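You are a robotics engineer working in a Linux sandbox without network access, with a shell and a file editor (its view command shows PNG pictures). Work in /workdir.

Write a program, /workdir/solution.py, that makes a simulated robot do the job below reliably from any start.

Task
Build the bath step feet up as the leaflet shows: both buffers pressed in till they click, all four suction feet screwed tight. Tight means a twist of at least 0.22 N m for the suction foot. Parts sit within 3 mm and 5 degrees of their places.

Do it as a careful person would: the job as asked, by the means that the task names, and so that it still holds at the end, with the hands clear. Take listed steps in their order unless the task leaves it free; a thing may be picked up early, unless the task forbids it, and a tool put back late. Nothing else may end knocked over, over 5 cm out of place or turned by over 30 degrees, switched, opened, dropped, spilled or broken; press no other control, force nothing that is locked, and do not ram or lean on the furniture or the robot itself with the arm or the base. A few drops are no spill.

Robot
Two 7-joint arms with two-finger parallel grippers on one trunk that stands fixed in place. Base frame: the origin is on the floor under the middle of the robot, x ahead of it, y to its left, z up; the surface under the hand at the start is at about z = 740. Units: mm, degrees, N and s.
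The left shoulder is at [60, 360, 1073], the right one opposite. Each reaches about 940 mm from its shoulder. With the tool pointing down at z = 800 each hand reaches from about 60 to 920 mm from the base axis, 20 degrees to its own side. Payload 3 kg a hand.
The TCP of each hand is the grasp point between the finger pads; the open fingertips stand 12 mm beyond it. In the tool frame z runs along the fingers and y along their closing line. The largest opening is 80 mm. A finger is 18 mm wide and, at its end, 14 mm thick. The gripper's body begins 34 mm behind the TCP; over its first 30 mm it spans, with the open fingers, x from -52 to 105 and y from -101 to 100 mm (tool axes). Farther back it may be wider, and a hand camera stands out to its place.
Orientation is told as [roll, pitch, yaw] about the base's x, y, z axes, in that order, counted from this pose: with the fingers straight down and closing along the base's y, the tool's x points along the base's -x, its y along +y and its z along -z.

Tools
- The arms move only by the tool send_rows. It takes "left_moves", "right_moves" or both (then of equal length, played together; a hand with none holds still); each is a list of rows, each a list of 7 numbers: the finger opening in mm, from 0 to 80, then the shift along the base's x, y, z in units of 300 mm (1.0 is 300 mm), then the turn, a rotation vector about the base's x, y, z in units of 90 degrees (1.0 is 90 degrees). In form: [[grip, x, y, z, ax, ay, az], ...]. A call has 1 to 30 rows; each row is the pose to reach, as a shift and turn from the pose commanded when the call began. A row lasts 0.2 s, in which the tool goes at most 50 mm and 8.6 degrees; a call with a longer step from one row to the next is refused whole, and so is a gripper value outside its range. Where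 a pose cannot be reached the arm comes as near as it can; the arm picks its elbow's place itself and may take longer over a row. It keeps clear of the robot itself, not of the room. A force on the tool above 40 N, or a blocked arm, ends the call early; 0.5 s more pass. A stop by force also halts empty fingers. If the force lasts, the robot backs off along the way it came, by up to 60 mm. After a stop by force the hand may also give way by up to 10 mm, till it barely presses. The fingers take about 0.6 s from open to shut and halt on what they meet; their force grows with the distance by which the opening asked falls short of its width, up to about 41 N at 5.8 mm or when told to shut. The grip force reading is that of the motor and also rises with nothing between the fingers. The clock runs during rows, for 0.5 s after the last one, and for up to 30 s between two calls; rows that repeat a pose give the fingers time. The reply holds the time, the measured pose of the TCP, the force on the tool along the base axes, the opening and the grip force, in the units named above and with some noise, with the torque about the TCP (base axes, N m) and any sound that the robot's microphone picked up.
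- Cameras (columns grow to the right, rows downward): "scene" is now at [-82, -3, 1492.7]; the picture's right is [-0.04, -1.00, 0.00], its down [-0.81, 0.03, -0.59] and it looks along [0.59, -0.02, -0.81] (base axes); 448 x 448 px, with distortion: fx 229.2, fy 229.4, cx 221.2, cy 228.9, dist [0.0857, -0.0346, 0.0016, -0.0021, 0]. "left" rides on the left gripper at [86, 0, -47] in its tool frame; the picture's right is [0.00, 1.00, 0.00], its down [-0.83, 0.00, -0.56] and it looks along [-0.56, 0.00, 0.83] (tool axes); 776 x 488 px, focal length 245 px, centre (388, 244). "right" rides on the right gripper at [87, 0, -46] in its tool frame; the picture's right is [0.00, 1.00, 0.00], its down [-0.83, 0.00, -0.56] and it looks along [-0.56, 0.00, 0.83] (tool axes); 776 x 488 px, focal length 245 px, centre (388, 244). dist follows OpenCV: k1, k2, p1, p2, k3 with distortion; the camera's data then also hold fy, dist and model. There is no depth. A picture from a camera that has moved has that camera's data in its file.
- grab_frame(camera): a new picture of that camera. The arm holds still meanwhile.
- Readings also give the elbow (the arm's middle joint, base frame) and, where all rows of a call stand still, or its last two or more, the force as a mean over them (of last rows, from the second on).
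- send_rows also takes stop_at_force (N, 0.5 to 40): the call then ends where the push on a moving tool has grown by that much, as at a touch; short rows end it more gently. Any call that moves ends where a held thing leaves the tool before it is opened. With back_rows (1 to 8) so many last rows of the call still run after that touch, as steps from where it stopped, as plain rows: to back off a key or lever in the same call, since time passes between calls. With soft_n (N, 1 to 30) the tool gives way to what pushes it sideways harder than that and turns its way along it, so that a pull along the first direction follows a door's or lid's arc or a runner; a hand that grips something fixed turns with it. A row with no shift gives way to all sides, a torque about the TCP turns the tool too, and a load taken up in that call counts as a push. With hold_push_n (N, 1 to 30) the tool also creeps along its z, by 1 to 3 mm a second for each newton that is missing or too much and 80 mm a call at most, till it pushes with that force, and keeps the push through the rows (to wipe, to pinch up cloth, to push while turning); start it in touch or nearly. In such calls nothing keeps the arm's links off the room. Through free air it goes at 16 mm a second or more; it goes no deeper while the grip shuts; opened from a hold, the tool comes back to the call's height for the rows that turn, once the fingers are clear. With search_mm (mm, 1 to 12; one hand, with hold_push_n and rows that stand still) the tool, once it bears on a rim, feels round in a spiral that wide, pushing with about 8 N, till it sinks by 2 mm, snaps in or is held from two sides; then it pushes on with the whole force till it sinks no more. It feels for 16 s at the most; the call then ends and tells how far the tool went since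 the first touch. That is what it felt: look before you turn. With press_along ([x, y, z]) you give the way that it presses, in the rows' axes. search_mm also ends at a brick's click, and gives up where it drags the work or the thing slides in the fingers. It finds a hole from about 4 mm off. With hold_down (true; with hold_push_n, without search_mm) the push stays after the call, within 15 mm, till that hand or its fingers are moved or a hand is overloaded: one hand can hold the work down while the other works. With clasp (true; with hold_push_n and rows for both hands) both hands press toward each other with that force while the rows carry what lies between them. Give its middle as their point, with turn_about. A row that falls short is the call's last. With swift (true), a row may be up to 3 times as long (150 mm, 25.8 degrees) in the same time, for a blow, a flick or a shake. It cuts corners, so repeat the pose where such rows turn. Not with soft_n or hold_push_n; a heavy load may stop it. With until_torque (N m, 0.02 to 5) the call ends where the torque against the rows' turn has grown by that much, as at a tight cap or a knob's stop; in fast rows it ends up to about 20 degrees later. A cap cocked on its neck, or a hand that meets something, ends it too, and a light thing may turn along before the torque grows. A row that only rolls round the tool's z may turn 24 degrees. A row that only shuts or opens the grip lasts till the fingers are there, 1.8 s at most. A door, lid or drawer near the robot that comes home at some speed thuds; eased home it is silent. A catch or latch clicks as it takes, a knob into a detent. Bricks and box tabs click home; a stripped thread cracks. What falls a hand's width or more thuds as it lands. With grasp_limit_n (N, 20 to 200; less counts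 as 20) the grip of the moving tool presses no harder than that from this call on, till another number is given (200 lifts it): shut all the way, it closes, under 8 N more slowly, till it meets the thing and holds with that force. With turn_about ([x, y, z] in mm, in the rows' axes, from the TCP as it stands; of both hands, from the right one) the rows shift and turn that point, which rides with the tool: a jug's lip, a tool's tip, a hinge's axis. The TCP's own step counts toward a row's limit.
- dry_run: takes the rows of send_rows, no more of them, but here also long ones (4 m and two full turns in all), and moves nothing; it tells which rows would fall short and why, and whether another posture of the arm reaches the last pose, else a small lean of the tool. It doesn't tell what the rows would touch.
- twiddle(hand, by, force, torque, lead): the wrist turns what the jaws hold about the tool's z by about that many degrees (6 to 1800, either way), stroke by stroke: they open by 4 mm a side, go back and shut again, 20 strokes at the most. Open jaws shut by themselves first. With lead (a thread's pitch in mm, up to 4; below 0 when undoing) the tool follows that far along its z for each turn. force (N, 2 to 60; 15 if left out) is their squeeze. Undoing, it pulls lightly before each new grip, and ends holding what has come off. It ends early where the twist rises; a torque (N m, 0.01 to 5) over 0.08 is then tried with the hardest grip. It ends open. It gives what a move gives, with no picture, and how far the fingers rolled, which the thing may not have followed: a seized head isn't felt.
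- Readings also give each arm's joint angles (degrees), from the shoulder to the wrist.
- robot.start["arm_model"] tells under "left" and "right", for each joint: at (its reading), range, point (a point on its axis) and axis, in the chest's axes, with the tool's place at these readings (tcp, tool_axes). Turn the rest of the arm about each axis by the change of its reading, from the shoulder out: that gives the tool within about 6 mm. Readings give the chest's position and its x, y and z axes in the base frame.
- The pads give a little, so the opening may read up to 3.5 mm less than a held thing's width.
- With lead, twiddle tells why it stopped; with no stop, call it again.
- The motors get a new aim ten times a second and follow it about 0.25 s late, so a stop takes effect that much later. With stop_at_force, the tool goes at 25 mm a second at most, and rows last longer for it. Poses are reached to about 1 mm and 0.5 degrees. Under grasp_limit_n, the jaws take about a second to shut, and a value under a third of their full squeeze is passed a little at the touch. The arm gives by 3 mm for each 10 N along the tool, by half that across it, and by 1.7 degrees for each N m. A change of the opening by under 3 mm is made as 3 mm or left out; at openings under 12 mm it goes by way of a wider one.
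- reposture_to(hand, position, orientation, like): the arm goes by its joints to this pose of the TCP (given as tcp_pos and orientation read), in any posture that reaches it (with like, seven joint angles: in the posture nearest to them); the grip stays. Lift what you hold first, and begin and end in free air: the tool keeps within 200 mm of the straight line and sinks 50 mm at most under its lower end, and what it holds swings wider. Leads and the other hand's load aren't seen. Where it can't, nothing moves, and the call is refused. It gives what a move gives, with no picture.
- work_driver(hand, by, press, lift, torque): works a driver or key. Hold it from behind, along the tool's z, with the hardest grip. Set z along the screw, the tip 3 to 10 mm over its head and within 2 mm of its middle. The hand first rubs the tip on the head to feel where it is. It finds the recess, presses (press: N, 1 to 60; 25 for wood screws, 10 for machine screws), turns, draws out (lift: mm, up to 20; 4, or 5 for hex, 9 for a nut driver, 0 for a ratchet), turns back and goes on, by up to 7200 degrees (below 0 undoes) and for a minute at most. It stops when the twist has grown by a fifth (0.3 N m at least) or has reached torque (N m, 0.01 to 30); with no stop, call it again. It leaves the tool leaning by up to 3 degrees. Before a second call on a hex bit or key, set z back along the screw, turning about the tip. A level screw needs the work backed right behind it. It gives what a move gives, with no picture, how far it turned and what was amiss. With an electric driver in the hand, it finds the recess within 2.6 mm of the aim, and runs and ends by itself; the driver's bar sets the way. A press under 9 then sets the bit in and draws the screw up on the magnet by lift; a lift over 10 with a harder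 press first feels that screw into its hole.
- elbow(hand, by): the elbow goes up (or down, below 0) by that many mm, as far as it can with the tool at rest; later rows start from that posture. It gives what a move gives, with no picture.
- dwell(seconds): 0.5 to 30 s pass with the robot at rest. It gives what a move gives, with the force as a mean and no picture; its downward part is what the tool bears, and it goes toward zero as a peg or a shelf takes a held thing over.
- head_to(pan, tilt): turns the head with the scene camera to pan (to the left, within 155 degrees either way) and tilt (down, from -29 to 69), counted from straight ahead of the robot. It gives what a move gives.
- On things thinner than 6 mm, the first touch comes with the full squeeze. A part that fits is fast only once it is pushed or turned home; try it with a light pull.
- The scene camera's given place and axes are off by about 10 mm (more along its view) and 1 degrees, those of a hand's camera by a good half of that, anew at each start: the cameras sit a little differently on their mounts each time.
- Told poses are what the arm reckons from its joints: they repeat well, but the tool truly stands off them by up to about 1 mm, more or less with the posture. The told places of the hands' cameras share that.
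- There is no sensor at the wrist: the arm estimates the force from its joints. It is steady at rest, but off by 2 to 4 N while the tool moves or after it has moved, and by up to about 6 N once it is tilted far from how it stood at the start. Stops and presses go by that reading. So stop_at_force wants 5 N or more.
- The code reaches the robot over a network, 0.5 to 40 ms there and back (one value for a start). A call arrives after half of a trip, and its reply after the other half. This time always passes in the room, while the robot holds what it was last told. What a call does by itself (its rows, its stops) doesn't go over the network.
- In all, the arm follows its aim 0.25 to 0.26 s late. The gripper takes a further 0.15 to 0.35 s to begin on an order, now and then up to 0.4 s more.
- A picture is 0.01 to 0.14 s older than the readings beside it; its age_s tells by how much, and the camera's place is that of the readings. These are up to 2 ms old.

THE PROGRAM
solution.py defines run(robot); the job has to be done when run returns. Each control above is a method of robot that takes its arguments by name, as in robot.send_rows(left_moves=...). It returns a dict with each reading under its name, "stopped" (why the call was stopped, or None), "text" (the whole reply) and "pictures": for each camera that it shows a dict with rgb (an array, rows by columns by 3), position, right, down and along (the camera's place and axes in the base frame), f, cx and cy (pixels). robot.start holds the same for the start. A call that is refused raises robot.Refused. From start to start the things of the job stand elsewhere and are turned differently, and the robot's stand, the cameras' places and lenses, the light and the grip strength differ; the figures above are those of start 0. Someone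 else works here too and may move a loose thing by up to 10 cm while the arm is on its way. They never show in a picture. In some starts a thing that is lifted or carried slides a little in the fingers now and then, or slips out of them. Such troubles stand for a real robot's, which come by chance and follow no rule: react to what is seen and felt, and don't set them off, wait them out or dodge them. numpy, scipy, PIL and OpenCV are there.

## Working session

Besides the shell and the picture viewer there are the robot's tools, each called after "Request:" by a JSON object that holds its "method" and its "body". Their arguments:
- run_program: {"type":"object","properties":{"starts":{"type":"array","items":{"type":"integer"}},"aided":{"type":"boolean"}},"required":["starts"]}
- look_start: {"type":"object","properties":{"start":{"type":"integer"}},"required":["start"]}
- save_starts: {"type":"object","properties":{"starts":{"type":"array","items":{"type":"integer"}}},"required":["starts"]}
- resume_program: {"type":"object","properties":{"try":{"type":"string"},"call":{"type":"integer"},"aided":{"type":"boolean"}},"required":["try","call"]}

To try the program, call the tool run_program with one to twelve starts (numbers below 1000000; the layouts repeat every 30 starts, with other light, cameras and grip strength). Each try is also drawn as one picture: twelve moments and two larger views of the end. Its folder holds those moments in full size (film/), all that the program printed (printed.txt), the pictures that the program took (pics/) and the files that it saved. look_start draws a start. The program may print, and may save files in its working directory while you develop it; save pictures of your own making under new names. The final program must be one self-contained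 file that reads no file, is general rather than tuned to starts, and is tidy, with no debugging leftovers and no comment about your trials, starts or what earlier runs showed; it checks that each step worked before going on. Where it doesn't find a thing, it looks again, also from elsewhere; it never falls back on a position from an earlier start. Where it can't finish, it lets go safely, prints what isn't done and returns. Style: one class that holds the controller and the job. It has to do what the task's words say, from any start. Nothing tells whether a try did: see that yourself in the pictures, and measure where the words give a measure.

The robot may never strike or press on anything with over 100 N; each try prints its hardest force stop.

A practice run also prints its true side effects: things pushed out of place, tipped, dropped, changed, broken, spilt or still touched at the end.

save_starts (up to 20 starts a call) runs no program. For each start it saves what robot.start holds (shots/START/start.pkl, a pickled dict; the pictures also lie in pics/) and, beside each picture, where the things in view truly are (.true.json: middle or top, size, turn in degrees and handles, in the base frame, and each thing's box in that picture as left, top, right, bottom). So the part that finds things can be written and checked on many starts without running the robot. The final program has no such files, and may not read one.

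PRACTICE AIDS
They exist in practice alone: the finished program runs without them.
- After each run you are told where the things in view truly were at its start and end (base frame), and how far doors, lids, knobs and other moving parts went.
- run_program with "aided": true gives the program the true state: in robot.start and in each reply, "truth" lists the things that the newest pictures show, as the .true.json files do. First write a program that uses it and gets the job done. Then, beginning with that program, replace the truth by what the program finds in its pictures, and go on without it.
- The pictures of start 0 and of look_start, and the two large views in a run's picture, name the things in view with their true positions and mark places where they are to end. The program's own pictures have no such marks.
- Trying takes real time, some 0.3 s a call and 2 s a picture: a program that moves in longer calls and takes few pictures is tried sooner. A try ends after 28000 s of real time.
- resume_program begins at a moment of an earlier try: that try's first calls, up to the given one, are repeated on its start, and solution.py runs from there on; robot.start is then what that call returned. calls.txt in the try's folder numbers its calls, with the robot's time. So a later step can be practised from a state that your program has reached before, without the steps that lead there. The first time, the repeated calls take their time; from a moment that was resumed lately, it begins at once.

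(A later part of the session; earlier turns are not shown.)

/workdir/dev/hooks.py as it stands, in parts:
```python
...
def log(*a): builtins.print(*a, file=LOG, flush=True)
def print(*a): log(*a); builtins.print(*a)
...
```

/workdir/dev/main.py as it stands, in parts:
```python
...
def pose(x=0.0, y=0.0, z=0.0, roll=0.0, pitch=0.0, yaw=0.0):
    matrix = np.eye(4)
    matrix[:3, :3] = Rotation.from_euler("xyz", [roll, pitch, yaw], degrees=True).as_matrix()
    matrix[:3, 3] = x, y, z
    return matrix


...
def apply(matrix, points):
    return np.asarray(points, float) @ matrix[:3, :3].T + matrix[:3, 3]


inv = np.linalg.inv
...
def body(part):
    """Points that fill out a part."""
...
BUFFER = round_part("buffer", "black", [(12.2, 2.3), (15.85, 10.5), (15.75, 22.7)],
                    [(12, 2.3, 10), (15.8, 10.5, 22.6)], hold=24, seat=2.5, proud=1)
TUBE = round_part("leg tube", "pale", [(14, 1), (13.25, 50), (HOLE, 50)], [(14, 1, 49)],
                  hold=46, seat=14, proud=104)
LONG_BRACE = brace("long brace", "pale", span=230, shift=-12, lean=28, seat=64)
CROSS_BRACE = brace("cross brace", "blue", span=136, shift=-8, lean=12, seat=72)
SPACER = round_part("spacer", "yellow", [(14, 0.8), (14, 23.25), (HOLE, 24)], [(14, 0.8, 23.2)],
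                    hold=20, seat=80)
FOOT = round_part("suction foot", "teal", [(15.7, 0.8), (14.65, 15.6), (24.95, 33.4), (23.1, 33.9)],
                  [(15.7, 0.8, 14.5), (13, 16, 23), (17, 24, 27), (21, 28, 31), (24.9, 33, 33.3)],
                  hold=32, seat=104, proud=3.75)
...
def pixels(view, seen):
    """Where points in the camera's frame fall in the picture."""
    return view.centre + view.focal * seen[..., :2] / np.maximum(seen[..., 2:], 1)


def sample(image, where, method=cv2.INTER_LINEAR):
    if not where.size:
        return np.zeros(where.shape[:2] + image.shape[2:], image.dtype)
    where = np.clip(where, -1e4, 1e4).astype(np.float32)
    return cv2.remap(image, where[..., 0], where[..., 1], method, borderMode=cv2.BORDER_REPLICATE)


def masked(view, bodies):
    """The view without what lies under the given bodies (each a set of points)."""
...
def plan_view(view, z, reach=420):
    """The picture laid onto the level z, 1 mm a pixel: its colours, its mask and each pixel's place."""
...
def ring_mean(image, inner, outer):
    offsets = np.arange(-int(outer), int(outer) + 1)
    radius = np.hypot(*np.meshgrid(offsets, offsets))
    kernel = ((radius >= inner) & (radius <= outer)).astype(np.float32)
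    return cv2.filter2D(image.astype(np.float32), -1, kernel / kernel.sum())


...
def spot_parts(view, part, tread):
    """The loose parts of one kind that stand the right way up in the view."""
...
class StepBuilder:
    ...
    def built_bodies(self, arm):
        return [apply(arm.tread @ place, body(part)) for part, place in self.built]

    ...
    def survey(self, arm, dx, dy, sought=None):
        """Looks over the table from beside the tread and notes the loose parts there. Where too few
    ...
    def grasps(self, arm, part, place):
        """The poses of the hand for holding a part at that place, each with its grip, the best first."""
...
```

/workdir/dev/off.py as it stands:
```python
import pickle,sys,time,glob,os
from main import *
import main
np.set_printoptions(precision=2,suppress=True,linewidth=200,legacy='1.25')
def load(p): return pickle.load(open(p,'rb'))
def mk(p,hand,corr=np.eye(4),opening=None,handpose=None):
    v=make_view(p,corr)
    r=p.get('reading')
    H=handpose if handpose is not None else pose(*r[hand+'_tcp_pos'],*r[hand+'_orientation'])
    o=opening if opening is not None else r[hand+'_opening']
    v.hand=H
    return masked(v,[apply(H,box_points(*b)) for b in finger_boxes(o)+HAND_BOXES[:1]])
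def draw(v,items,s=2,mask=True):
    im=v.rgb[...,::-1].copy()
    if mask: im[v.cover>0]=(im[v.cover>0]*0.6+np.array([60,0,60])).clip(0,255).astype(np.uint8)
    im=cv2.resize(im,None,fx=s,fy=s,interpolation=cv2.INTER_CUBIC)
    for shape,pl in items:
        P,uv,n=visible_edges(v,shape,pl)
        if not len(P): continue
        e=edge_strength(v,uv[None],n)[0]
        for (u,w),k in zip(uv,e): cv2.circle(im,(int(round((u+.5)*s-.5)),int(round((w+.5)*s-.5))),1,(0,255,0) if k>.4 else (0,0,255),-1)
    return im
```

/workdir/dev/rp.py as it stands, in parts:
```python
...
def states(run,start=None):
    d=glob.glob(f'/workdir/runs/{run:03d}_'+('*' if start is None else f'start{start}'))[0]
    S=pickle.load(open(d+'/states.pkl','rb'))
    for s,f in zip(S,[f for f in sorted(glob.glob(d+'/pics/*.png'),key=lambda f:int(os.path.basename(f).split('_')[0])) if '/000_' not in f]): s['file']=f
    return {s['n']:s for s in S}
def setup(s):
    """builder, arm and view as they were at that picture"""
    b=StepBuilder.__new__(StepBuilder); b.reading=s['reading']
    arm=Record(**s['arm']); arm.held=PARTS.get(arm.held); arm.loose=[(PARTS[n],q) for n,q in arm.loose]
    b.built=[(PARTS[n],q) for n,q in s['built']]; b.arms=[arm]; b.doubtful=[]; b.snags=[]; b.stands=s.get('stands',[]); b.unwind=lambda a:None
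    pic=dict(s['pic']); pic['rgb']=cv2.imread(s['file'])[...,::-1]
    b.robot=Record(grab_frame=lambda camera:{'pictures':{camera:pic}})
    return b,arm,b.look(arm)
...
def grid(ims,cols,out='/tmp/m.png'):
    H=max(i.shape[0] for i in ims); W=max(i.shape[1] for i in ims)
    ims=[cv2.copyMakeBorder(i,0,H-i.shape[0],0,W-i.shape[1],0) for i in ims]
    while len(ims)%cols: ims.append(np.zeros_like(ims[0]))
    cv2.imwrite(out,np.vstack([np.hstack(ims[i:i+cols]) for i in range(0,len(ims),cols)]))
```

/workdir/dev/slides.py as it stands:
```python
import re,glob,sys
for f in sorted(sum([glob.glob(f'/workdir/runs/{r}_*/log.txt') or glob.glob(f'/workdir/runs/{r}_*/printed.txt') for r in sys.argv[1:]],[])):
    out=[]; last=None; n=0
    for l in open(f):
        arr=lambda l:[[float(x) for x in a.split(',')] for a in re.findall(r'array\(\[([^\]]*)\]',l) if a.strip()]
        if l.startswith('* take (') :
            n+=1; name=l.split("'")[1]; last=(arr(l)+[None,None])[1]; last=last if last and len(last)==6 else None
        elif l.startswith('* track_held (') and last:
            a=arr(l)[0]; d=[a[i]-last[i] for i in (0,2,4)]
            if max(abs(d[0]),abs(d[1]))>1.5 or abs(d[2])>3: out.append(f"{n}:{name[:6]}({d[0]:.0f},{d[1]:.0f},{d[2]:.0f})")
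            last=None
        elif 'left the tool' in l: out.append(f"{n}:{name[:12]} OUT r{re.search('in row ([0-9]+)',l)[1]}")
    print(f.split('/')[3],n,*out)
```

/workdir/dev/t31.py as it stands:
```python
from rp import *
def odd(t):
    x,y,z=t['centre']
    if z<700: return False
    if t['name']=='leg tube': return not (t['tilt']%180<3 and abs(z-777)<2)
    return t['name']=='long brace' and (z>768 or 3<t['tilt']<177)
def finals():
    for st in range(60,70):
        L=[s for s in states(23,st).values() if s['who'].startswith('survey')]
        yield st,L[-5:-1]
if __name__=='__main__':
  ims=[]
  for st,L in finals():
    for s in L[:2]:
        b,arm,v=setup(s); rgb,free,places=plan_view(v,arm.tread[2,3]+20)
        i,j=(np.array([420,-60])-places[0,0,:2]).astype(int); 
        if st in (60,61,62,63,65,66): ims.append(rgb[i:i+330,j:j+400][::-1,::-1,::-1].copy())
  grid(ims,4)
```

```bash
cd /workdir; python dev/slides.py 024; grep -h "keeps its posture\|FAILED" runs/024_*/log.txt; for d in runs/024_*; do echo $d; grep "^\* over_seat" $d/log.txt | sed 's/\* over_seat//; s/cpu.*//' | awk -F, '{printf "%s/%s ", $2,$3}'; echo; done
```

```text
024_start15 18 3:leg tu(-0,-3,0) 14:spacer(0,-3,-1)
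024_start16 18
024_start17 18
024_start18 18 10:cross (0,-2,0) 12:spacer(-1,-6,-0)
024_start19 18
024_start70 18 4:leg tu(-2,0,0)
* take FAILED [0.14 0.12]
* take FAILED [0.07 0.06]
runs/024_start15
 0.3/ 0.65  -0.5/ 0.62  -1.4/ 0.5  0.4/ 0.48  0.8/ 0.44  0.8/ 0.46  -0.7/ 0.73  -0.8/ 0.7  -0.8/ 0.56  -0.5/ 0.57  1.0/ 0.6  -1.5/ 0.65  -0.2/ 0.63  -0.8/ 0.59  -0.6/ 0.64  -0.6/ 0.61  -0.1/ 0.59  -0.2/ 0.59 
runs/024_start16
 0.1/ 0.66  0.1/ 0.61  0.1/ 0.52  -0.1/ 0.48  1.8/ 0.47  2.4/ 0.46  0.6/ 0.71  0.5/ 0.72  -0.2/ 0.57  -0.3/ 0.58  0.6/ 0.59  -1.1/ 0.64  0.2/ 0.61  -1.2/ 0.63  -0.8/ 0.65  -0.1/ 0.59  -0.3/ 0.6  -0.3/ 0.52 
runs/024_start17
 -1.0/ 0.66  -1.9/ 0.67  -1.1/ 0.53  -2.2/ 0.49  -1.1/ 0.5  -0.9/ 0.49  0.1/ 0.71  -0.2/ 0.74  -1.0/ 0.6  -0.8/ 0.6  -0.7/ 0.58  0.1/ 0.63  -0.1/ 0.61  -0.8/ 0.59  -0.8/ 0.64  -0.7/ 0.6  -0.9/ 0.64  -1.0/ 0.54 
runs/024_start18
 -1.3/ 0.67  -1.7/ 0.68  -1.4/ 0.54  -2.4/ 0.51  0.2/ 0.5  -1.0/ 0.53  -1.0/ 0.72  -0.6/ 0.71  -0.3/ 0.6  -0.5/ 0.59  -0.9/ 0.64  -2.1/ 0.63  -0.6/ 0.6  -0.1/ 0.67  -2.1/ 0.54  -1.7/ 0.56  -1.7/ 0.58  -1.4/ 0.5 
runs/024_start19
 -1.9/ 0.65  -2.0/ 0.63  -1.5/ 0.54  -1.9/ 0.5  -0.8/ 0.47  -1.5/ 0.52  -1.7/ 0.72  -2.2/ 0.73  -2.0/ 0.54  -1.0/ 0.58  -0.1/ 0.6  -1.8/ 0.65  -0.9/ 0.62  -1.5/ 0.64  -1.9/ 0.67  -0.9/ 0.6  -0.9/ 0.65  -0.6/ 0.52 
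runs/024_start70
 -0.6/ 0.68  -0.9/ 0.65  -0.8/ 0.49  -0.7/ 0.5  0.2/ 0.45  0.6/ 0.47  0.2/ 0.72  0.3/ 0.72  -0.8/ 0.58  -1.2/ 0.59  0.6/ 0.6  -0.8/ 0.66  0.7/ 0.63  -1.3/ 0.63  -0.5/ 0.63  -0.3/ 0.59  -0.4/ 0.62  -0.5/ 0.56 
```

View /workdir/runs/024_start16/film.png

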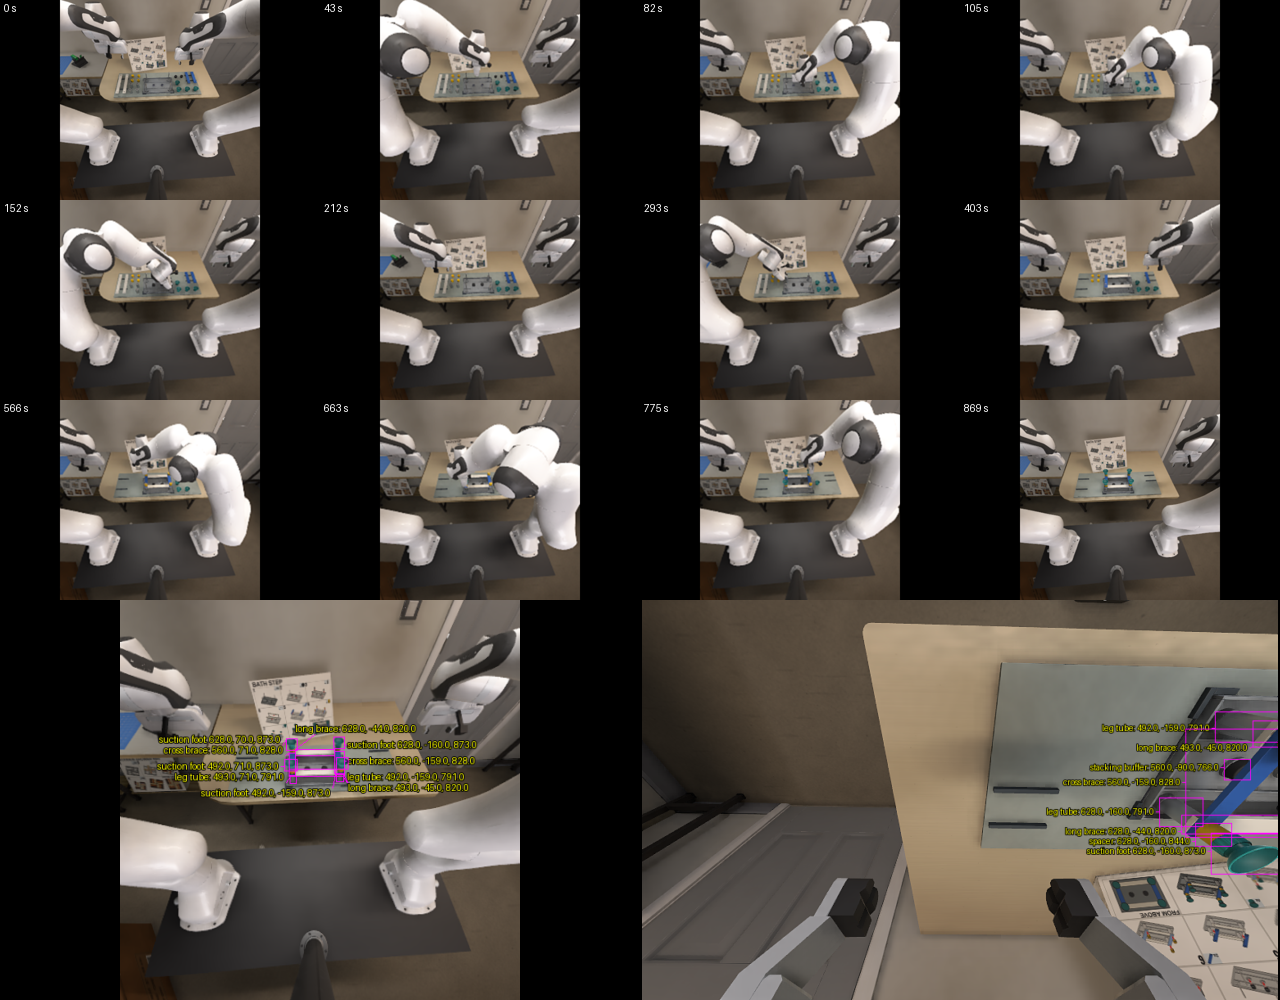

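```bash
cd /workdir/dev; cat > t32.py <<'E'
from rp import *
from t31 import odd
import sys
def kind(t,tread):
    x,y,z=t['centre']; l=apply(inv(tread),[x,y,z]); inside=abs(l[0])<96 and abs(l[1])<146; tl=min(t['tilt'],180-t['tilt'])
    return ('up' if tl<6 else 'lie' if tl>75 else 'lean')+('_in' if inside else '_out')+('_hi' if z>790 else '')
if __name__=='__main__':
  for st in range(60,70):
    L=[s for s in states(23,st).values() if s['who'].startswith('survey')]
    # after the last tube drop
    for k,s in enumerate(L):
        if k not in (8,9): continue
        b,arm,v=setup(s); b.travel=lambda *a,**k:None
        b.survey(arm,0,0,sought=TUBE)
        T=[t for t in s['truth'] if t['name']=='leg tube' and t['centre'][2]>700]
        F=[(p,q) for p,q in arm.loose if p.name.endswith('leg tube')]; used=set(); out=[]
        for t in T:
            d=[np.linalg.norm(q[:2,3]-t['centre'][:2]) for p,q in F]
            o=f"{kind(t,arm.tread)}({t['centre'][0]:.0f},{t['centre'][1]:.0f},{t['centre'][2]:.0f})"
            if d and min(d)<25:
                i=int(np.argmin(d)); used.add(i); o+=f"=>{F[i][0].name[:3]} d{d[i]:.0f} c{b.grasps(arm,*F[i])[0].cost:.0f}"
            else: o+='=>MISS'
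            out.append(o)
        out+=[f"FALSE {p.name[:3]}({q[0,3]:.0f},{q[1,3]:.0f})" for i,(p,q) in enumerate(F) if i not in used]
        print(st,k,' | '.join(out))
E
python t32.py
```

```text
60 8 up_in(485,30,782)=>leg d1 c224 | up_out(512,139,777)=>leg d1 c23 | lie_in(572,77,771)=>MISS | lie_in(539,58,774)=>MISS
60 9 up_in(485,30,782)=>leg d1 c226 | up_out(512,139,777)=>leg d1 c23 | lie_in(572,77,771)=>MISS | lie_in(539,58,774)=>MISS
61 8 up_out(480,160,777)=>leg d1 c14 | up_out_hi(602,103,797)=>leg d20 c347 | up_out(526,174,777)=>leg d1 c4
61 9 up_out(480,160,777)=>MISS | up_out_hi(602,103,797)=>leg d13 c283 | up_out(526,174,777)=>leg d1 c4
62 8 lie_out(453,192,766)=>top d1 c1015 | lean_out(538,121,777)=>MISS | up_in(581,69,782)=>leg d1 c164 | FALSE top(654,330)
62 9 lie_out(453,192,766)=>top d1 c1014 | lean_out(538,121,777)=>MISS | up_in(581,69,782)=>leg d1 c189
63 8 lean_in_hi(488,92,796)=>leg d6 c5493 | up_in(536,77,782)=>leg d1 c203 | up_out(550,160,777)=>leg d1 c4 | up_out(491,247,777)=>MISS | FALSE leg(676,305)
63 9 lean_in_hi(488,92,796)=>MISS | up_in(536,77,782)=>leg d1 c189 | up_out(550,160,777)=>leg d0 c5 | up_out(491,247,777)=>MISS
64 8 lie_out(484,151,766)=>top d3 c12073 | lie_in(565,49,771)=>MISS | up_out(550,159,777)=>leg d1 c18 | up_out(517,135,777)=>leg d2 c200
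64 9 lie_out(484,151,766)=>top d4 c12402 | lie_in(565,49,771)=>MISS | up_out(550,159,777)=>leg d1 c17 | up_out(517,135,777)=>leg d1 c195
65 8 lie_in(505,26,775)=>MISS | lie_out(534,137,766)=>MISS | up_out(550,161,777)=>leg d1 c0 | lie_in(580,34,774)=>MISS
65 9 lie_in(505,26,775)=>MISS | lie_out(534,137,766)=>top d3 c3796 | up_out(550,161,777)=>leg d1 c72 | lie_in(580,34,774)=>MISS
66 8 up_out(479,162,777)=>leg d1 c9 | lie_out(531,140,766)=>top d6 c6857 | lean_out(474,119,778)=>MISS | up_out(571,123,777)=>leg d2 c25
66 9 up_out(479,162,777)=>leg d1 c9 | lie_out(531,140,766)=>top d2 c7024 | lean_out(474,119,778)=>MISS | up_out(571,123,777)=>leg d2 c26
67 8 up_out(482,137,777)=>leg d2 c35 | up_out(516,181,777)=>leg d2 c5 | lie_out(590,152,766)=>top d4 c3568 | lie_in(547,27,771)=>MISS
67 9 up_out(482,137,777)=>MISS | up_out(516,181,777)=>leg d1 c34 | lie_out(590,152,766)=>top d6 c7417 | lie_in(547,27,771)=>MISS
68 8 lie_in(559,59,771)=>MISS | lie_out(514,156,766)=>top d5 c3366 | up_out(565,125,777)=>leg d2 c24 | up_out(554,218,777)=>leg d3 c0 | FALSE leg(671,305)
68 9 lie_in(559,59,771)=>MISS | lie_out(514,156,766)=>top d3 c3384 | up_out(565,125,777)=>leg d1 c24 | up_out(554,218,777)=>leg d0 c0
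69 8 lie_out(597,149,766)=>MISS | up_out(486,129,777)=>leg d1 c62 | lie_out(495,198,766)=>top d7 c3040 | up_in(580,70,782)=>leg d1 c197
69 9 lie_out(597,149,766)=>top d8 c8719 | up_out(486,129,777)=>leg d2 c70 | lie_out(495,198,766)=>top d2 c3040 | up_in(580,70,782)=>leg d3 c158
```

```bash
cd /workdir; python dev/slides.py 010 011 012 013 014 015 016 017 018 019 020 021 022 024 2>&1 | cut -c1-220; grep -h "" runs/023_*/printed.txt | grep -v BUILT | cut -c1-420
```

```text
Traceback (most recent call last):
  File "/workdir/dev/slides.py", line 12, in <module>
    elif 'left the tool' in l: out.append(f"{n}:{name[:12]} OUT r{re.search('in row ([0-9]+)',l)[1]}")
                                                 ^^^^
NameError: name 'name' is not defined
leg7:leg(485,30,782)/0 | leg6:leg(512,139,777)/0 | leg6:leg(540,59,774)/97 | leg6:leg(572,77,771)/90 | lon4: | lon2:
leg7:leg(772,-226,14)/90 | leg5:leg(547,228,777)/0 | leg5:leg(526,174,777)/0 | leg5:leg(602,103,797)/0 | lon8:lon(599,226,774)/159 | lon4:leg(602,66,777)/90 lon(605,216,778)/166 lon(594,302,766)/0
leg9:leg(573,49,14)/90 | leg7:leg(581,69,782)/0 | leg5:leg(538,122,777)/56 | lon8:leg(453,192,766)/90 spa(634,221,764)/0 spa(703,222,764)/0 lon(617,208,779)/10 | lon4:
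leg4: | leg7:leg(536,77,782)/0 | leg6:leg(488,92,796)/11 | the leg tube is no longer where it was | lon8:lon(626,201,780)/177 | lon8:leg(534,196,766)/90 spa(712,142,764)/0 lon(636,181,780)/180 lon(602,127,803)/82
leg5:leg(484,151,766)/90 | leg7:leg(565,49,771)/90 | leg7:leg(517,135,777)/0 | leg4: | lon3: | lon3:
leg5:leg(534,137,766)/90 | leg5:leg(505,26,775)/99 | leg4: | leg9:leg(580,34,774)/98 | lon2: | lon8:spa(632,221,764)/0 lon(563,216,766)/8
leg6:leg(531,140,766)/90 | leg6:leg(571,123,777)/0 | leg6:leg(474,119,778)/51 | lon2: | lon6:
the leg tube is no longer where it was | leg9:leg(547,27,771)/90 | leg4:leg(482,137,777)/0 | leg5:leg(590,152,766)/90 | lon2: | lon3:
leg4:leg(554,218,777)/0 | leg6:leg(521,156,766)/90 | leg7:leg(514,156,766)/90 leg(565,125,777)/180 | leg7:leg(559,59,771)/90 | lon8:leg(496,156,766)/90 leg(588,162,766)/90 lon(652,172,777)/164 | something is in the way of the fingers at the long brace
leg6:leg(486,129,777)/0 | leg7:leg(580,70,782)/0 | leg6:leg(549,152,766)/90 | leg9:leg(597,149,766)/90 leg(495,198,766)/90 | lon6:lon(607,257,779)/6
```

```bash
cd /workdir; ls runs | sed 's/_start.*//' | uniq -c | tr '\n' ' '; echo; python dev/slides.py 017 018 019 020 022 024 2>&1 | cut -c1-200
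```

```text
      1 002       1 003       1 004       1 005       1 006       1 007       1 008       1 009       1 010       1 011       1 012       1 013       1 014       1 015       2 016       1 017       1 018       8 019      12 020       1 021      12 022      10 023       6 024 
017_start2 0
018_start2 18
019_start0 14
019_start1 1
019_start3 1
019_start4 19 9:cross brace OUT r5
019_start5 19
019_start6 18
019_start7 18
019_start8 6 6:leg tube OUT r5
020_start0 2
020_start1 3
020_start10 9 6:toppled suct OUT r6
020_start11 8
020_start12 4 4:suction foot OUT r8
020_start14 6
020_start2 7
020_start3 9
020_start4 3
020_start5 2
020_start7 4
020_start9 2
022_start38 24 9:long b(1,-2,1) 23:toppled suct OUT r5
022_start39 2
022_start40 8 4:leg tube OUT r8 7:toppled leg  OUT r5
022_start41 29 6:leg tube OUT r5 14:long b(0,-2,1)
022_start42 27 2:buffer(0,-3,-2) 13:cross brace OUT r5
022_start43 4 2:buffer(4,13,16) 3:buffer(1,13,16) 4:buffer(-2,1,-1)
022_start44 20
022_start45 2
022_start46 11 4:leg tube OUT r4 7:leg tube OUT r13
022_start47 24 2:buffer(0,-3,-2) 6:leg tube OUT r4 23:toppled suct OUT r5
022_start48 24 1:buffer(0,-4,-3) 2:buffer(-1,-3,-3) 5:leg tu(0,-3,1)
022_start49 20 5:leg tube OUT r6
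024_start15 18 3:leg tu(-0,-3,0) 14:spacer(0,-3,-1)
024_start16 18
024_start17 18
024_start18 18 10:cross (0,-2,0) 12:spacer(-1,-6,-0)
024_start19 18
024_start70 18 4:leg tu(-2,0,0)
```

```bash
cd /workdir/dev; cat > t33.py <<'E'
from rp import *
ims=[]
for st in (60,62,65,66,68):
    L=[s for s in states(23,st).values() if s['who'].startswith('survey')]
    for k in (8,9):
        b,arm,v=setup(L[k]); _,_,v0=setup(L[k-8])
        rgb,free,places=plan_view(v,arm.tread[2,3]+20)
        then=sample(v0.rgb,pixels(v0,apply(inv(v0.camera),places)))
        lg=lambda r:np.log(cv2.GaussianBlur(r.astype(np.float32)+8,(0,0),1.3))
        gap=lg(rgb)-lg(then); med=np.median(gap[free],0); gap-=med
        print(st,k,med,np.percentile(np.abs(gap).max(2)[free],[50,75,90]))
        c=np.clip(np.abs(gap).max(2)/0.15,0,1)
        i,j=(np.array([420,-200])-places[0,0,:2]).astype(int); j=max(j,0)
        cut=lambda a:a[i:i+260,j:j+460][::-1,::-1]
        ims+= [cut(rgb)[...,::-1].copy(), np.dstack([cut(c)*255]*3).astype(np.uint8)]
grid(ims,4)
E
python t33.py && echo ok
```

```text
60 8 [-0.07 -0.07 -0.07] [0.01 0.03 0.09]
60 9 [-0.01 -0.01 -0.01] [0.01 0.02 0.08]
62 8 [0.1 0.1 0.1] [0.02 0.05 0.23]
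62 9 [-0.01 -0.01 -0.01] [0.02 0.05 0.19]
65 8 [-0.02 -0.02 -0.02] [0.01 0.03 0.09]
65 9 [0.04 0.04 0.04] [0.01 0.03 0.08]
66 8 [0. 0. 0.] [0.02 0.04 0.09]
66 9 [0.01 0.01 0.01] [0.02 0.03 0.08]
68 8 [-0.03 -0.03 -0.03] [0.01 0.03 0.09]
68 9 [0.1 0.1 0.1] [0.01 0.02 0.07]
ok
```

View /tmp/m.png

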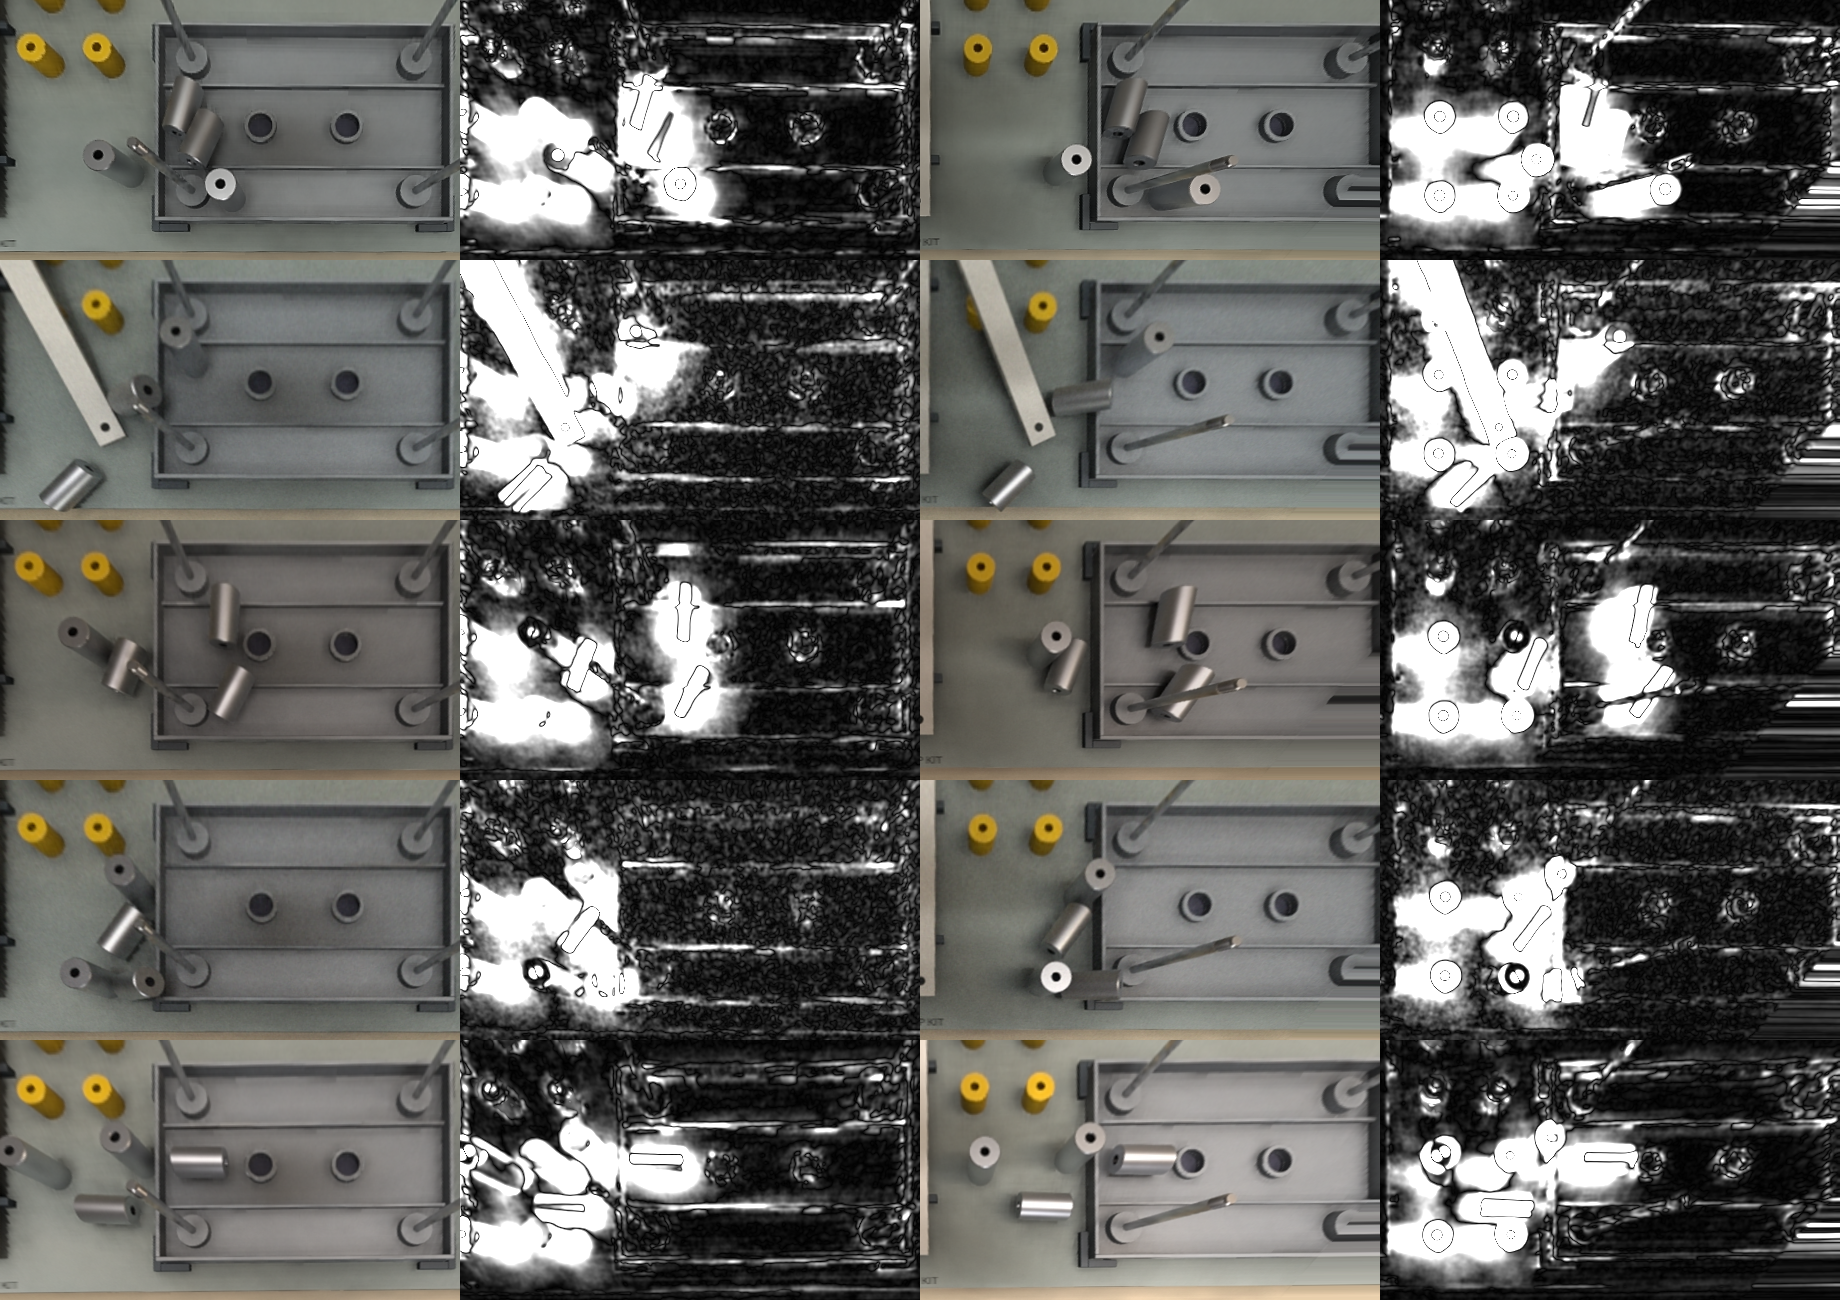

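```bash
cd /workdir/dev; cat > t34.py <<'E'
from rp import *
from t32 import kind
D=[]
def add(tag,s,s0):
    b,arm,v=setup(s); _,_,v0=setup(s0)
    v=masked(v,b.built_bodies(arm)); up=[]
    for part in filter(b.missing,(LONG_BRACE,CROSS_BRACE,FOOT,SPACER,BUFFER,TUBE)):
        found=spot_parts(v,part,arm.tread); v=masked(v,[apply(pl,body(part)) for _,pl in found]); up+=found
    rgb,free,places=plan_view(v,arm.tread[2,3]+20)
    then=sample(v0.rgb,pixels(v0,apply(inv(v0.camera),places)))
    i0,i1=[int(np.clip(x-places[0,0,0],0,840)) for x in (360,760)]
    T=[(kind(t,arm.tread),np.array(t['centre']),t) for t in s['truth'] or [] if t['name']=='leg tube' and t['centre'][2]>700]
    D.append(dict(tag=tag,rgb=rgb[i0:i1],then=then[i0:i1],free=free[i0:i1],places=places[i0:i1].astype(np.float32),T=T,tread=arm.tread))
for st in range(60,70):
    L=[s for s in states(23,st).values() if s['who'].startswith('survey')]
    for k in (4,5,6,7,8,9): add(f'{st}.{k}',L[k],L[k%2])
for run,sts in ((22,(38,40,41,42,46,47,48,49)),(24,(15,17,19))):
  for st in sts:
    L=[s for s in states(run,st).values() if s['who'].startswith('survey') and s['arm']['name']=='left']
    for k,s in enumerate(L[1:],1):
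        if 2<=len(s['built'])<6 and np.linalg.norm((s['arm']['aim']-L[0]['arm']['aim'])[:3])<10 and k%2==0: add(f'{st}.{k}',s,L[0])
pickle.dump(D,open('/tmp/D.pkl','wb')); print(len(D))
E
time python t34.py
```

```text
96
real	3m11.197s
user	3m4.391s
sys	0m11.755s
```

```bash
cd /workdir/dev; cat > t35.py <<'E'
from rp import *
D=pickle.load(open('/tmp/D.pkl','rb'))
lg=lambda r:np.log(cv2.GaussianBlur(r.astype(np.float32)+8,(0,0),1.3))
def detect(d,ct=0.15,src='light',wa=1,ws=1,st=0.03):
    free,places=d['free'],d['places']
    light=lg(d['rgb']); gap=light-lg(d['then']); gap-=np.median(gap[free],0)
    changed=np.clip(np.abs(gap).max(2)/ct,0,1) if ct else 1
    tint=light@np.float32([-0.5,1,-0.5])
    metal=np.clip((np.percentile(tint[free],65)-tint)/0.03,0,1)*free*changed
    patches=ring_mean(metal,0,4); slopes=np.dstack(np.gradient((light if src=='light' else gap).mean(2)))
    if src=='min':
        s2=np.dstack(np.gradient(light.mean(2))); slopes=np.where((np.linalg.norm(s2,axis=2)<np.linalg.norm(slopes,axis=2))[...,None],s2,slopes)
    offsets=np.dstack(np.mgrid[-26:27,-26:27]); scores=[]
    for heading in range(0,180,6):
        axes=pose(yaw=heading)[:2,:2]
        bar=np.all(np.abs(offsets@axes)<(22,10),axis=2).astype(np.float32)
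        streaks=np.tanh(np.abs(slopes@axes.astype(np.float32))/st)@np.float32((-1,1))*free
        beside=np.array([*product((-31,31),(-5,5)),*product((-12,12),(-19,19))])@axes.T
        around=np.sort([np.roll(patches,shift,(0,1)) for shift in beside.round().astype(int)],0)
        scores.append(cv2.filter2D(np.float32(metal+ws*streaks),-1,bar/bar.sum())-wa*around[4:].mean(0))
    m=np.max(scores,0); finds=np.dstack([places[...,:2],6*np.argmax(scores,0),m])
    out=[]
    tops=(m>=cv2.dilate(m,np.ones((49,49),np.uint8)))&(m>0.3)
    return sorted(finds[tops].tolist(),key=lambda f:-f[3])
def ev(**k):
    R={}; false=[]
    for d in D:
        F=detect(d,**k); used=set()
        for kind,c,t in d['T']:
            dist=[np.hypot(f[0]-c[0],f[1]-c[1]) for f in F]
            hit=[i for i,x in enumerate(dist) if x<22]
            used|=set(hit)
            if kind.startswith('up'): 
                if hit: R.setdefault('up',[]).append((F[hit[0]][3],0))
                continue
            R.setdefault(kind,[]).append((F[hit[0]][3],dist[hit[0]]) if hit else (0,np.nan))
        false+=[(round(f[3],2),d['tag'],int(f[0]),int(f[1])) for i,f in enumerate(F) if i not in used]
    print(k)
    for kind,r in sorted(R.items()):
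        r=np.array(r); print('  ',kind,len(r),np.percentile(r[:,0],[0,10,25,50,75]),'d',np.nanpercentile(r[:,1],[50,90]))
    print('   false',sorted(false)[::-1][:8],flush=True)
if __name__=='__main__':
    for k in eval(sys.argv[1]): ev(**k)
E
(python t35.py "[dict(ct=0),dict(ct=0.15),dict(ct=0.3,src='min')]" > /tmp/a.txt 2>&1 &  python t35.py "[dict(ct=0.15,src='min'),dict(ct=0.15,src='min',wa=0.4),dict(ct=0.15,src='min',wa=0.4,ws=1.5)]" > /tmp/b.txt 2>&1; wait); cat /tmp/a.txt /tmp/b.txt
```

```text
{'ct': 0}
   lean_in_hi 7 [0. 0. 0. 0. 0.] d [21.95 21.95]
   lean_out 8 [0.   0.   0.   0.22 0.56] d [11.11 15.15]
   lie_in 28 [0.   0.42 0.73 0.75 0.79] d [ 6.   12.16]
   lie_out 61 [0.77 1.06 1.22 1.41 1.51] d [2.83 6.32]
   up 1 [0.45 0.45 0.45 0.45 0.45] d [0. 0.]
   false [(1.18, '67.4', 755, 46), (1.17, '67.7', 758, 73), (1.17, '67.7', 756, 4), (1.16, '67.5', 758, 75), (1.13, '67.8', 758, 48), (1.11, '67.9', 759, 75), (1.11, '67.5', 755, -31), (1.08, '67.8', 755, -101)]
{'ct': 0.15}
   lean_in_hi 7 [0.   0.26 0.44 0.59 0.59] d [20.07 20.94]
   lean_out 8 [0.   0.   0.   0.36 0.74] d [ 5.73 15.87]
   lie_in 28 [0.   0.41 0.67 0.7  0.78] d [11.4 19.2]
   lie_out 61 [0.74 1.02 1.15 1.36 1.48] d [2.83 5.83]
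   up 1 [0.32 0.32 0.32 0.32 0.32] d [0. 0.]
   false [(1.05, '62.9', 520, 346), (1.03, '67.4', 757, -152), (1.03, '62.8', 654, 332), (0.99, '67.8', 756, -111), (0.99, '67.4', 756, -103), (0.97, '62.9', 655, 343), (0.95, '62.8', 519, 333), (0.93, '69.5', 570, 107)]
{'ct': 0.3, 'src': 'min'}
   lean_in_hi 7 [0.   0.   0.   0.33 0.4 ] d [17.19 18.76]
   lean_out 8 [0.47 0.48 0.51 0.63 0.78] d [11.73 15.67]
   lie_in 28 [0.   0.52 0.64 0.69 0.79] d [13.42 21.2 ]
   lie_out 61 [0.57 0.86 1.08 1.23 1.33] d [2.83 5.1 ]
   up 1 [0.43 0.43 0.43 0.43 0.43] d [0. 0.]
   false [(0.93, '62.9', 521, 350), (0.92, '67.9', 542, 50), (0.92, '67.7', 542, 49), (0.88, '62.8', 519, 335), (0.83, '62.8', 745, 282), (0.82, '62.8', 655, 334), (0.81, '68.8', 535, 54), (0.8, '62.9', 655, 348)]
{'ct': 0.15, 'src': 'min'}
   lean_in_hi 7 [0.   0.26 0.45 0.48 0.49] d [18.95 20.55]
   lean_out 8 [0.   0.   0.   0.58 0.73] d [10.05 13.7 ]
   lie_in 28 [0.   0.41 0.63 0.68 0.71] d [12.21 19.6 ]
   lie_out 61 [0.71 0.95 1.1  1.29 1.38] d [2.83 6.32]
   false [(0.93, '62.9', 521, 347), (0.9, '62.8', 519, 335), (0.85, '62.8', 655, 334), (0.84, '62.8', 746, 281), (0.82, '67.4', 757, -165), (0.82, '67.4', 756, -103), (0.78, '67.7', 542, 52), (0.78, '67.5', 541, 51)]
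{'ct': 0.15, 'src': 'min', 'wa': 0.4}
   lean_in_hi 7 [0.   0.   0.27 0.56 0.68] d [18.25 19.92]
   lean_out 8 [0.   0.   0.   0.46 0.98] d [ 5.24 10.39]
   lie_in 28 [0.   0.   1.16 1.21 1.27] d [ 9.74 12.63]
   lie_out 61 [0.86 1.05 1.31 1.41 1.49] d [2.83 5.1 ]
   false [(1.29, '67.5', 541, 51), (1.27, '67.7', 542, 52), (1.26, '67.9', 542, 52), (1.17, '60.7', 538, 82), (1.15, '65.9', 573, 63), (1.03, '62.9', 521, 347), (0.96, '62.8', 520, 334), (0.92, '67.4', 647, -141)]
{'ct': 0.15, 'src': 'min', 'wa': 0.4, 'ws': 1.5}
   lean_in_hi 7 [0.   0.35 0.61 0.71 0.78] d [19.36 20.72]
   lean_out 8 [0.   0.   0.   0.52 1.12] d [ 4.65 10.04]
   lie_in 28 [0.   1.   1.46 1.53 1.63] d [ 9.49 12.27]
   lie_out 61 [1.04 1.25 1.63 1.74 1.82] d [3. 5.]
   up 1 [0.36 0.36 0.36 0.36 0.36] d [0. 0.]
   false [(1.6, '67.5', 541, 51), (1.57, '67.7', 542, 52), (1.56, '67.9', 542, 52), (1.43, '60.7', 538, 82), (1.4, '65.9', 573, 63), (1.29, '62.9', 521, 347), (1.26, '62.8', 520, 333), (1.14, '62.9', 655, 347)]
```

```bash
cd /workdir/dev; cat > t36.py <<'E'
from t35 import *
def detect2(d,ct=0.15,wa=0.4,ws=1.5,wm=1,st=0.03,hw=10):
    free,places=d['free'],d['places']
    light=lg(d['rgb']); gap=light-lg(d['then']); gap-=np.median(gap[free],0)
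    changed=np.clip(np.abs(gap).max(2)/ct,0,1)
    tint=light@np.float32([-0.5,1,-0.5])
    metal=np.clip((np.percentile(tint[free],65)-tint)/0.03,0,1)*free*changed
    patches=ring_mean(metal,0,4); slopes=np.dstack(np.gradient(light.mean(2)))
    gate=ring_mean(metal,0,4)
    offsets=np.dstack(np.mgrid[-26:27,-26:27]); scores=[]
    for heading in range(0,180,6):
        axes=pose(yaw=heading)[:2,:2]
        bar=np.all(np.abs(offsets@axes)<(22,hw),axis=2).astype(np.float32)
        streaks=np.tanh(np.abs(slopes@axes.astype(np.float32))/st)@np.float32((-1,1))*gate
        beside=np.array([*product((-31,31),(-5,5)),*product((-12,12),(-19,19))])@axes.T
        around=np.sort([np.roll(patches,shift,(0,1)) for shift in beside.round().astype(int)],0)
        scores.append(cv2.filter2D(np.float32(wm*metal+ws*streaks),-1,bar/bar.sum())-wa*around[4:].mean(0))
    m=np.max(scores,0); finds=np.dstack([places[...,:2],6*np.argmax(scores,0),m])
    tops=(m>=cv2.dilate(m,np.ones((49,49),np.uint8)))&(m>0.2)
    return sorted(finds[tops].tolist(),key=lambda f:-f[3])
def ev2(**k):
    R={}; false=[]
    for d in D:
        F=detect2(d,**k); used=set(); vp='top' if d['tag'][0]=='6' and int(d['tag'].split('.')[1])%2==0 else 'side'
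        for kind,c,t in d['T']:
            dist=[np.hypot(f[0]-c[0],f[1]-c[1]) for f in F]
            hit=[i for i,x in enumerate(dist) if x<30]
            used|=set(hit)
            if kind.startswith('up'): continue
            if hit:
                f=F[hit[0]]; e=np.array([f[0]-c[0],f[1]-c[1]])@pose(yaw=f[2])[:2,:2]
                R.setdefault(kind+' '+vp,[]).append((f[3],abs(e[0]),abs(e[1])))
            else: R.setdefault(kind+' '+vp,[]).append((0,np.nan,np.nan))
        false+=[(round(f[3],2),d['tag'],int(f[0]),int(f[1])) for i,f in enumerate(F) if i not in used and f[0]<745]
    print(k)
    for kind,r in sorted(R.items()):
        r=np.array(r)
        if 'hi' not in kind: print('  ',kind,len(r),np.percentile(r[:,0],[0,10,25,50,75]),'along',np.nanpercentile(r[:,1],[50,90]),'across',np.nanpercentile(r[:,2],[50,90]))
    print('   false',sorted(false)[::-1][:7],flush=True)
if __name__=='__main__':
    for k in eval(sys.argv[1]): ev2(**k)
E
(python t36.py "[dict(),dict(wm=0.3,wa=0.1,ws=1),dict(wm=0.3,wa=0.1,ws=1,st=0.06,hw=12)]" > /tmp/a.txt 2>&1 &  python t36.py "[dict(wm=0,wa=0,ws=1),dict(wm=0.3,wa=0.15,ws=1,hw=13),dict(wm=0.3,wa=0.2,ws=1,st=0.06,hw=14)]" > /tmp/b.txt 2>&1; wait); cat /tmp/a.txt /tmp/b.txt
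```

```text
{}
   lean_out side 4 [1.   1.01 1.03 1.17 1.31] along [3.55 6.63] across [2.39 5.96]
   lean_out top 4 [0.   0.   0.   0.46 0.92] along [6.23 6.31] across [28.42 28.81]
   lie_in side 14 [0.97 0.97 1.5  1.61 1.64] along [ 8.58 11.69] across [6.32 7.63]
   lie_in top 14 [1.38 1.4  1.41 1.52 1.56] along [2.13 6.74] across [ 8.   16.49]
   lie_out side 44 [1.47 1.55 1.61 1.79 1.88] along [1.27 3.  ] across [1.51 3.01]
   lie_out top 17 [0.89 1.   1.04 1.41 1.56] along [2.77 5.78] across [3.   4.48]
   false [(1.29, '62.6', 552, 93), (1.17, '46.8', 647, -126), (1.15, '69.8', 566, 98), (1.14, '46.6', 648, -134), (1.09, '62.8', 552, 93), (1.09, '15.4', 647, -124), (1.06, '67.4', 646, -143)]
{'wm': 0.3, 'wa': 0.1, 'ws': 1}
   lean_out side 4 [0.43 0.44 0.45 0.55 0.66] along [3.79 6.14] across [2.87 5.82]
   lean_out top 4 [0.   0.   0.   0.21 0.43] along [7.21 7.29] across [28.62 29.02]
   lie_in side 14 [0.51 0.52 0.8  0.88 0.91] along [ 8.58 12.13] across [5.55 7.18]
   lie_in top 14 [0.   0.74 0.78 0.84 0.85] along [3.8  5.34] across [3.23 9.  ]
   lie_out side 44 [0.75 0.79 0.81 0.89 0.94] along [1.41 3.  ] across [1.78 3.59]
   lie_out top 17 [0.43 0.49 0.49 0.7  0.76] along [2.88 5.81] across [2.3  5.32]
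   false [(0.62, '62.6', 552, 93), (0.6, '62.4', 564, 95), (0.59, '46.8', 649, -128), (0.58, '69.8', 565, 99), (0.58, '46.6', 650, -132), (0.56, '69.4', 565, 97), (0.55, '67.4', 646, -16)]
{'wm': 0.3, 'wa': 0.1, 'ws': 1, 'st': 0.06, 'hw': 12}
   lean_out side 4 [0.31 0.32 0.33 0.42 0.51] along [4.34 4.97] across [2.02 8.62]
   lean_out top 4 [0.   0.   0.   0.2  0.39] along [9.27 9.31] across [26.61 27.01]
   lie_in side 14 [0.46 0.47 0.68 0.73 0.77] along [ 9.   11.91] across [ 6.64 17.58]
   lie_in top 14 [0.61 0.63 0.67 0.75 0.77] along [2.07 3.94] across [ 1.73 10.03]
   lie_out side 44 [0.63 0.69 0.71 0.78 0.83] along [1.27 3.  ] across [1.97 3.52]
   lie_out top 17 [0.32 0.36 0.43 0.54 0.61] along [2.67 5.6 ] across [2.   3.98]
   false [(0.54, '62.6', 552, 92), (0.5, '46.6', 646, -132), (0.49, '46.8', 646, -127), (0.48, '69.8', 566, 97), (0.48, '69.7', 548, -173), (0.48, '62.8', 552, 93), (0.47, '69.9', 555, -173)]
{'wm': 0, 'wa': 0, 'ws': 1}
   lean_out side 4 [0.23 0.24 0.25 0.35 0.47] along [3.3  3.92] across [2.82 5.36]
   lean_out top 4 [0.   0.   0.   0.   0.07] along [7.1 7.1] across [29.11 29.11]
   lie_in side 14 [0.38 0.38 0.61 0.69 0.72] along [ 8.58 11.89] across [5.59 7.  ]
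   lie_in top 14 [0.59 0.6  0.63 0.67 0.68] along [3.84 5.75] across [2.62 8.  ]
   lie_out side 44 [0.55 0.56 0.58 0.64 0.7 ] along [1.41 3.  ] across [2.   3.61]
   lie_out top 17 [0.29 0.32 0.34 0.51 0.54] along [2.98 6.08] across [1.98 5.58]
   false [(0.42, '67.4', 646, -16), (0.42, '46.8', 649, -129), (0.42, '46.6', 650, -132), (0.41, '67.4', 647, -108), (0.41, '62.4', 564, 95), (0.4, '69.8', 564, 99), (0.4, '62.6', 553, 93)]
{'wm': 0.3, 'wa': 0.15, 'ws': 1, 'hw': 13}
   lean_out side 4 [0.34 0.35 0.36 0.46 0.56] along [3.26 5.34] across [1.8  8.32]
   lean_out top 4 [0.   0.   0.   0.18 0.36] along [9.22 9.22] across [27.11 27.11]
   lie_in side 14 [0.43 0.44 0.67 0.78 0.78] along [ 8.43 11.1 ] across [6.48 7.28]
   lie_in top 14 [0.67 0.69 0.73 0.74 0.77] along [3.24 5.39] across [1.29 2.9 ]
   lie_out side 44 [0.59 0.67 0.68 0.76 0.81] along [1.21 3.  ] across [1.12 3.33]
   lie_out top 17 [0.38 0.4  0.41 0.58 0.66] along [2.77 6.06] across [2.  4.4]
   false [(0.53, '62.6', 552, 93), (0.46, '67.4', 643, -15), (0.45, '46.8', 645, -127), (0.45, '46.6', 645, -130), (0.44, '69.8', 565, 100), (0.44, '69.7', 548, -173), (0.44, '67.4', 643, -140)]
{'wm': 0.3, 'wa': 0.2, 'ws': 1, 'st': 0.06, 'hw': 14}
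   lean_out side 4 [0.25 0.26 0.27 0.33 0.39] along [ 7.04 10.37] across [ 1.13 10.84]
   lean_out top 4 [0.   0.09 0.23 0.3  0.32] along [12.  12.8] across [26.   26.89]
   lie_in side 14 [0.34 0.35 0.55 0.61 0.63] along [ 9.   11.84] across [ 4.21 16.64]
   lie_in top 14 [0.49 0.52 0.57 0.62 0.65] along [2.   5.11] across [1.   4.21]
   lie_out side 44 [0.51 0.59 0.62 0.68 0.72] along [1.26 3.  ] across [1.   3.24]
   lie_out top 17 [0.27 0.29 0.37 0.45 0.55] along [2.77 6.17] across [1.04 4.36]
   false [(0.43, '62.6', 551, 94), (0.41, '69.7', 548, -173), (0.4, '69.9', 558, -172), (0.39, '46.6', 644, -132), (0.38, '67.4', 642, -139), (0.38, '38.4', 555, -175), (0.37, '67.4', 642, -16)]
```

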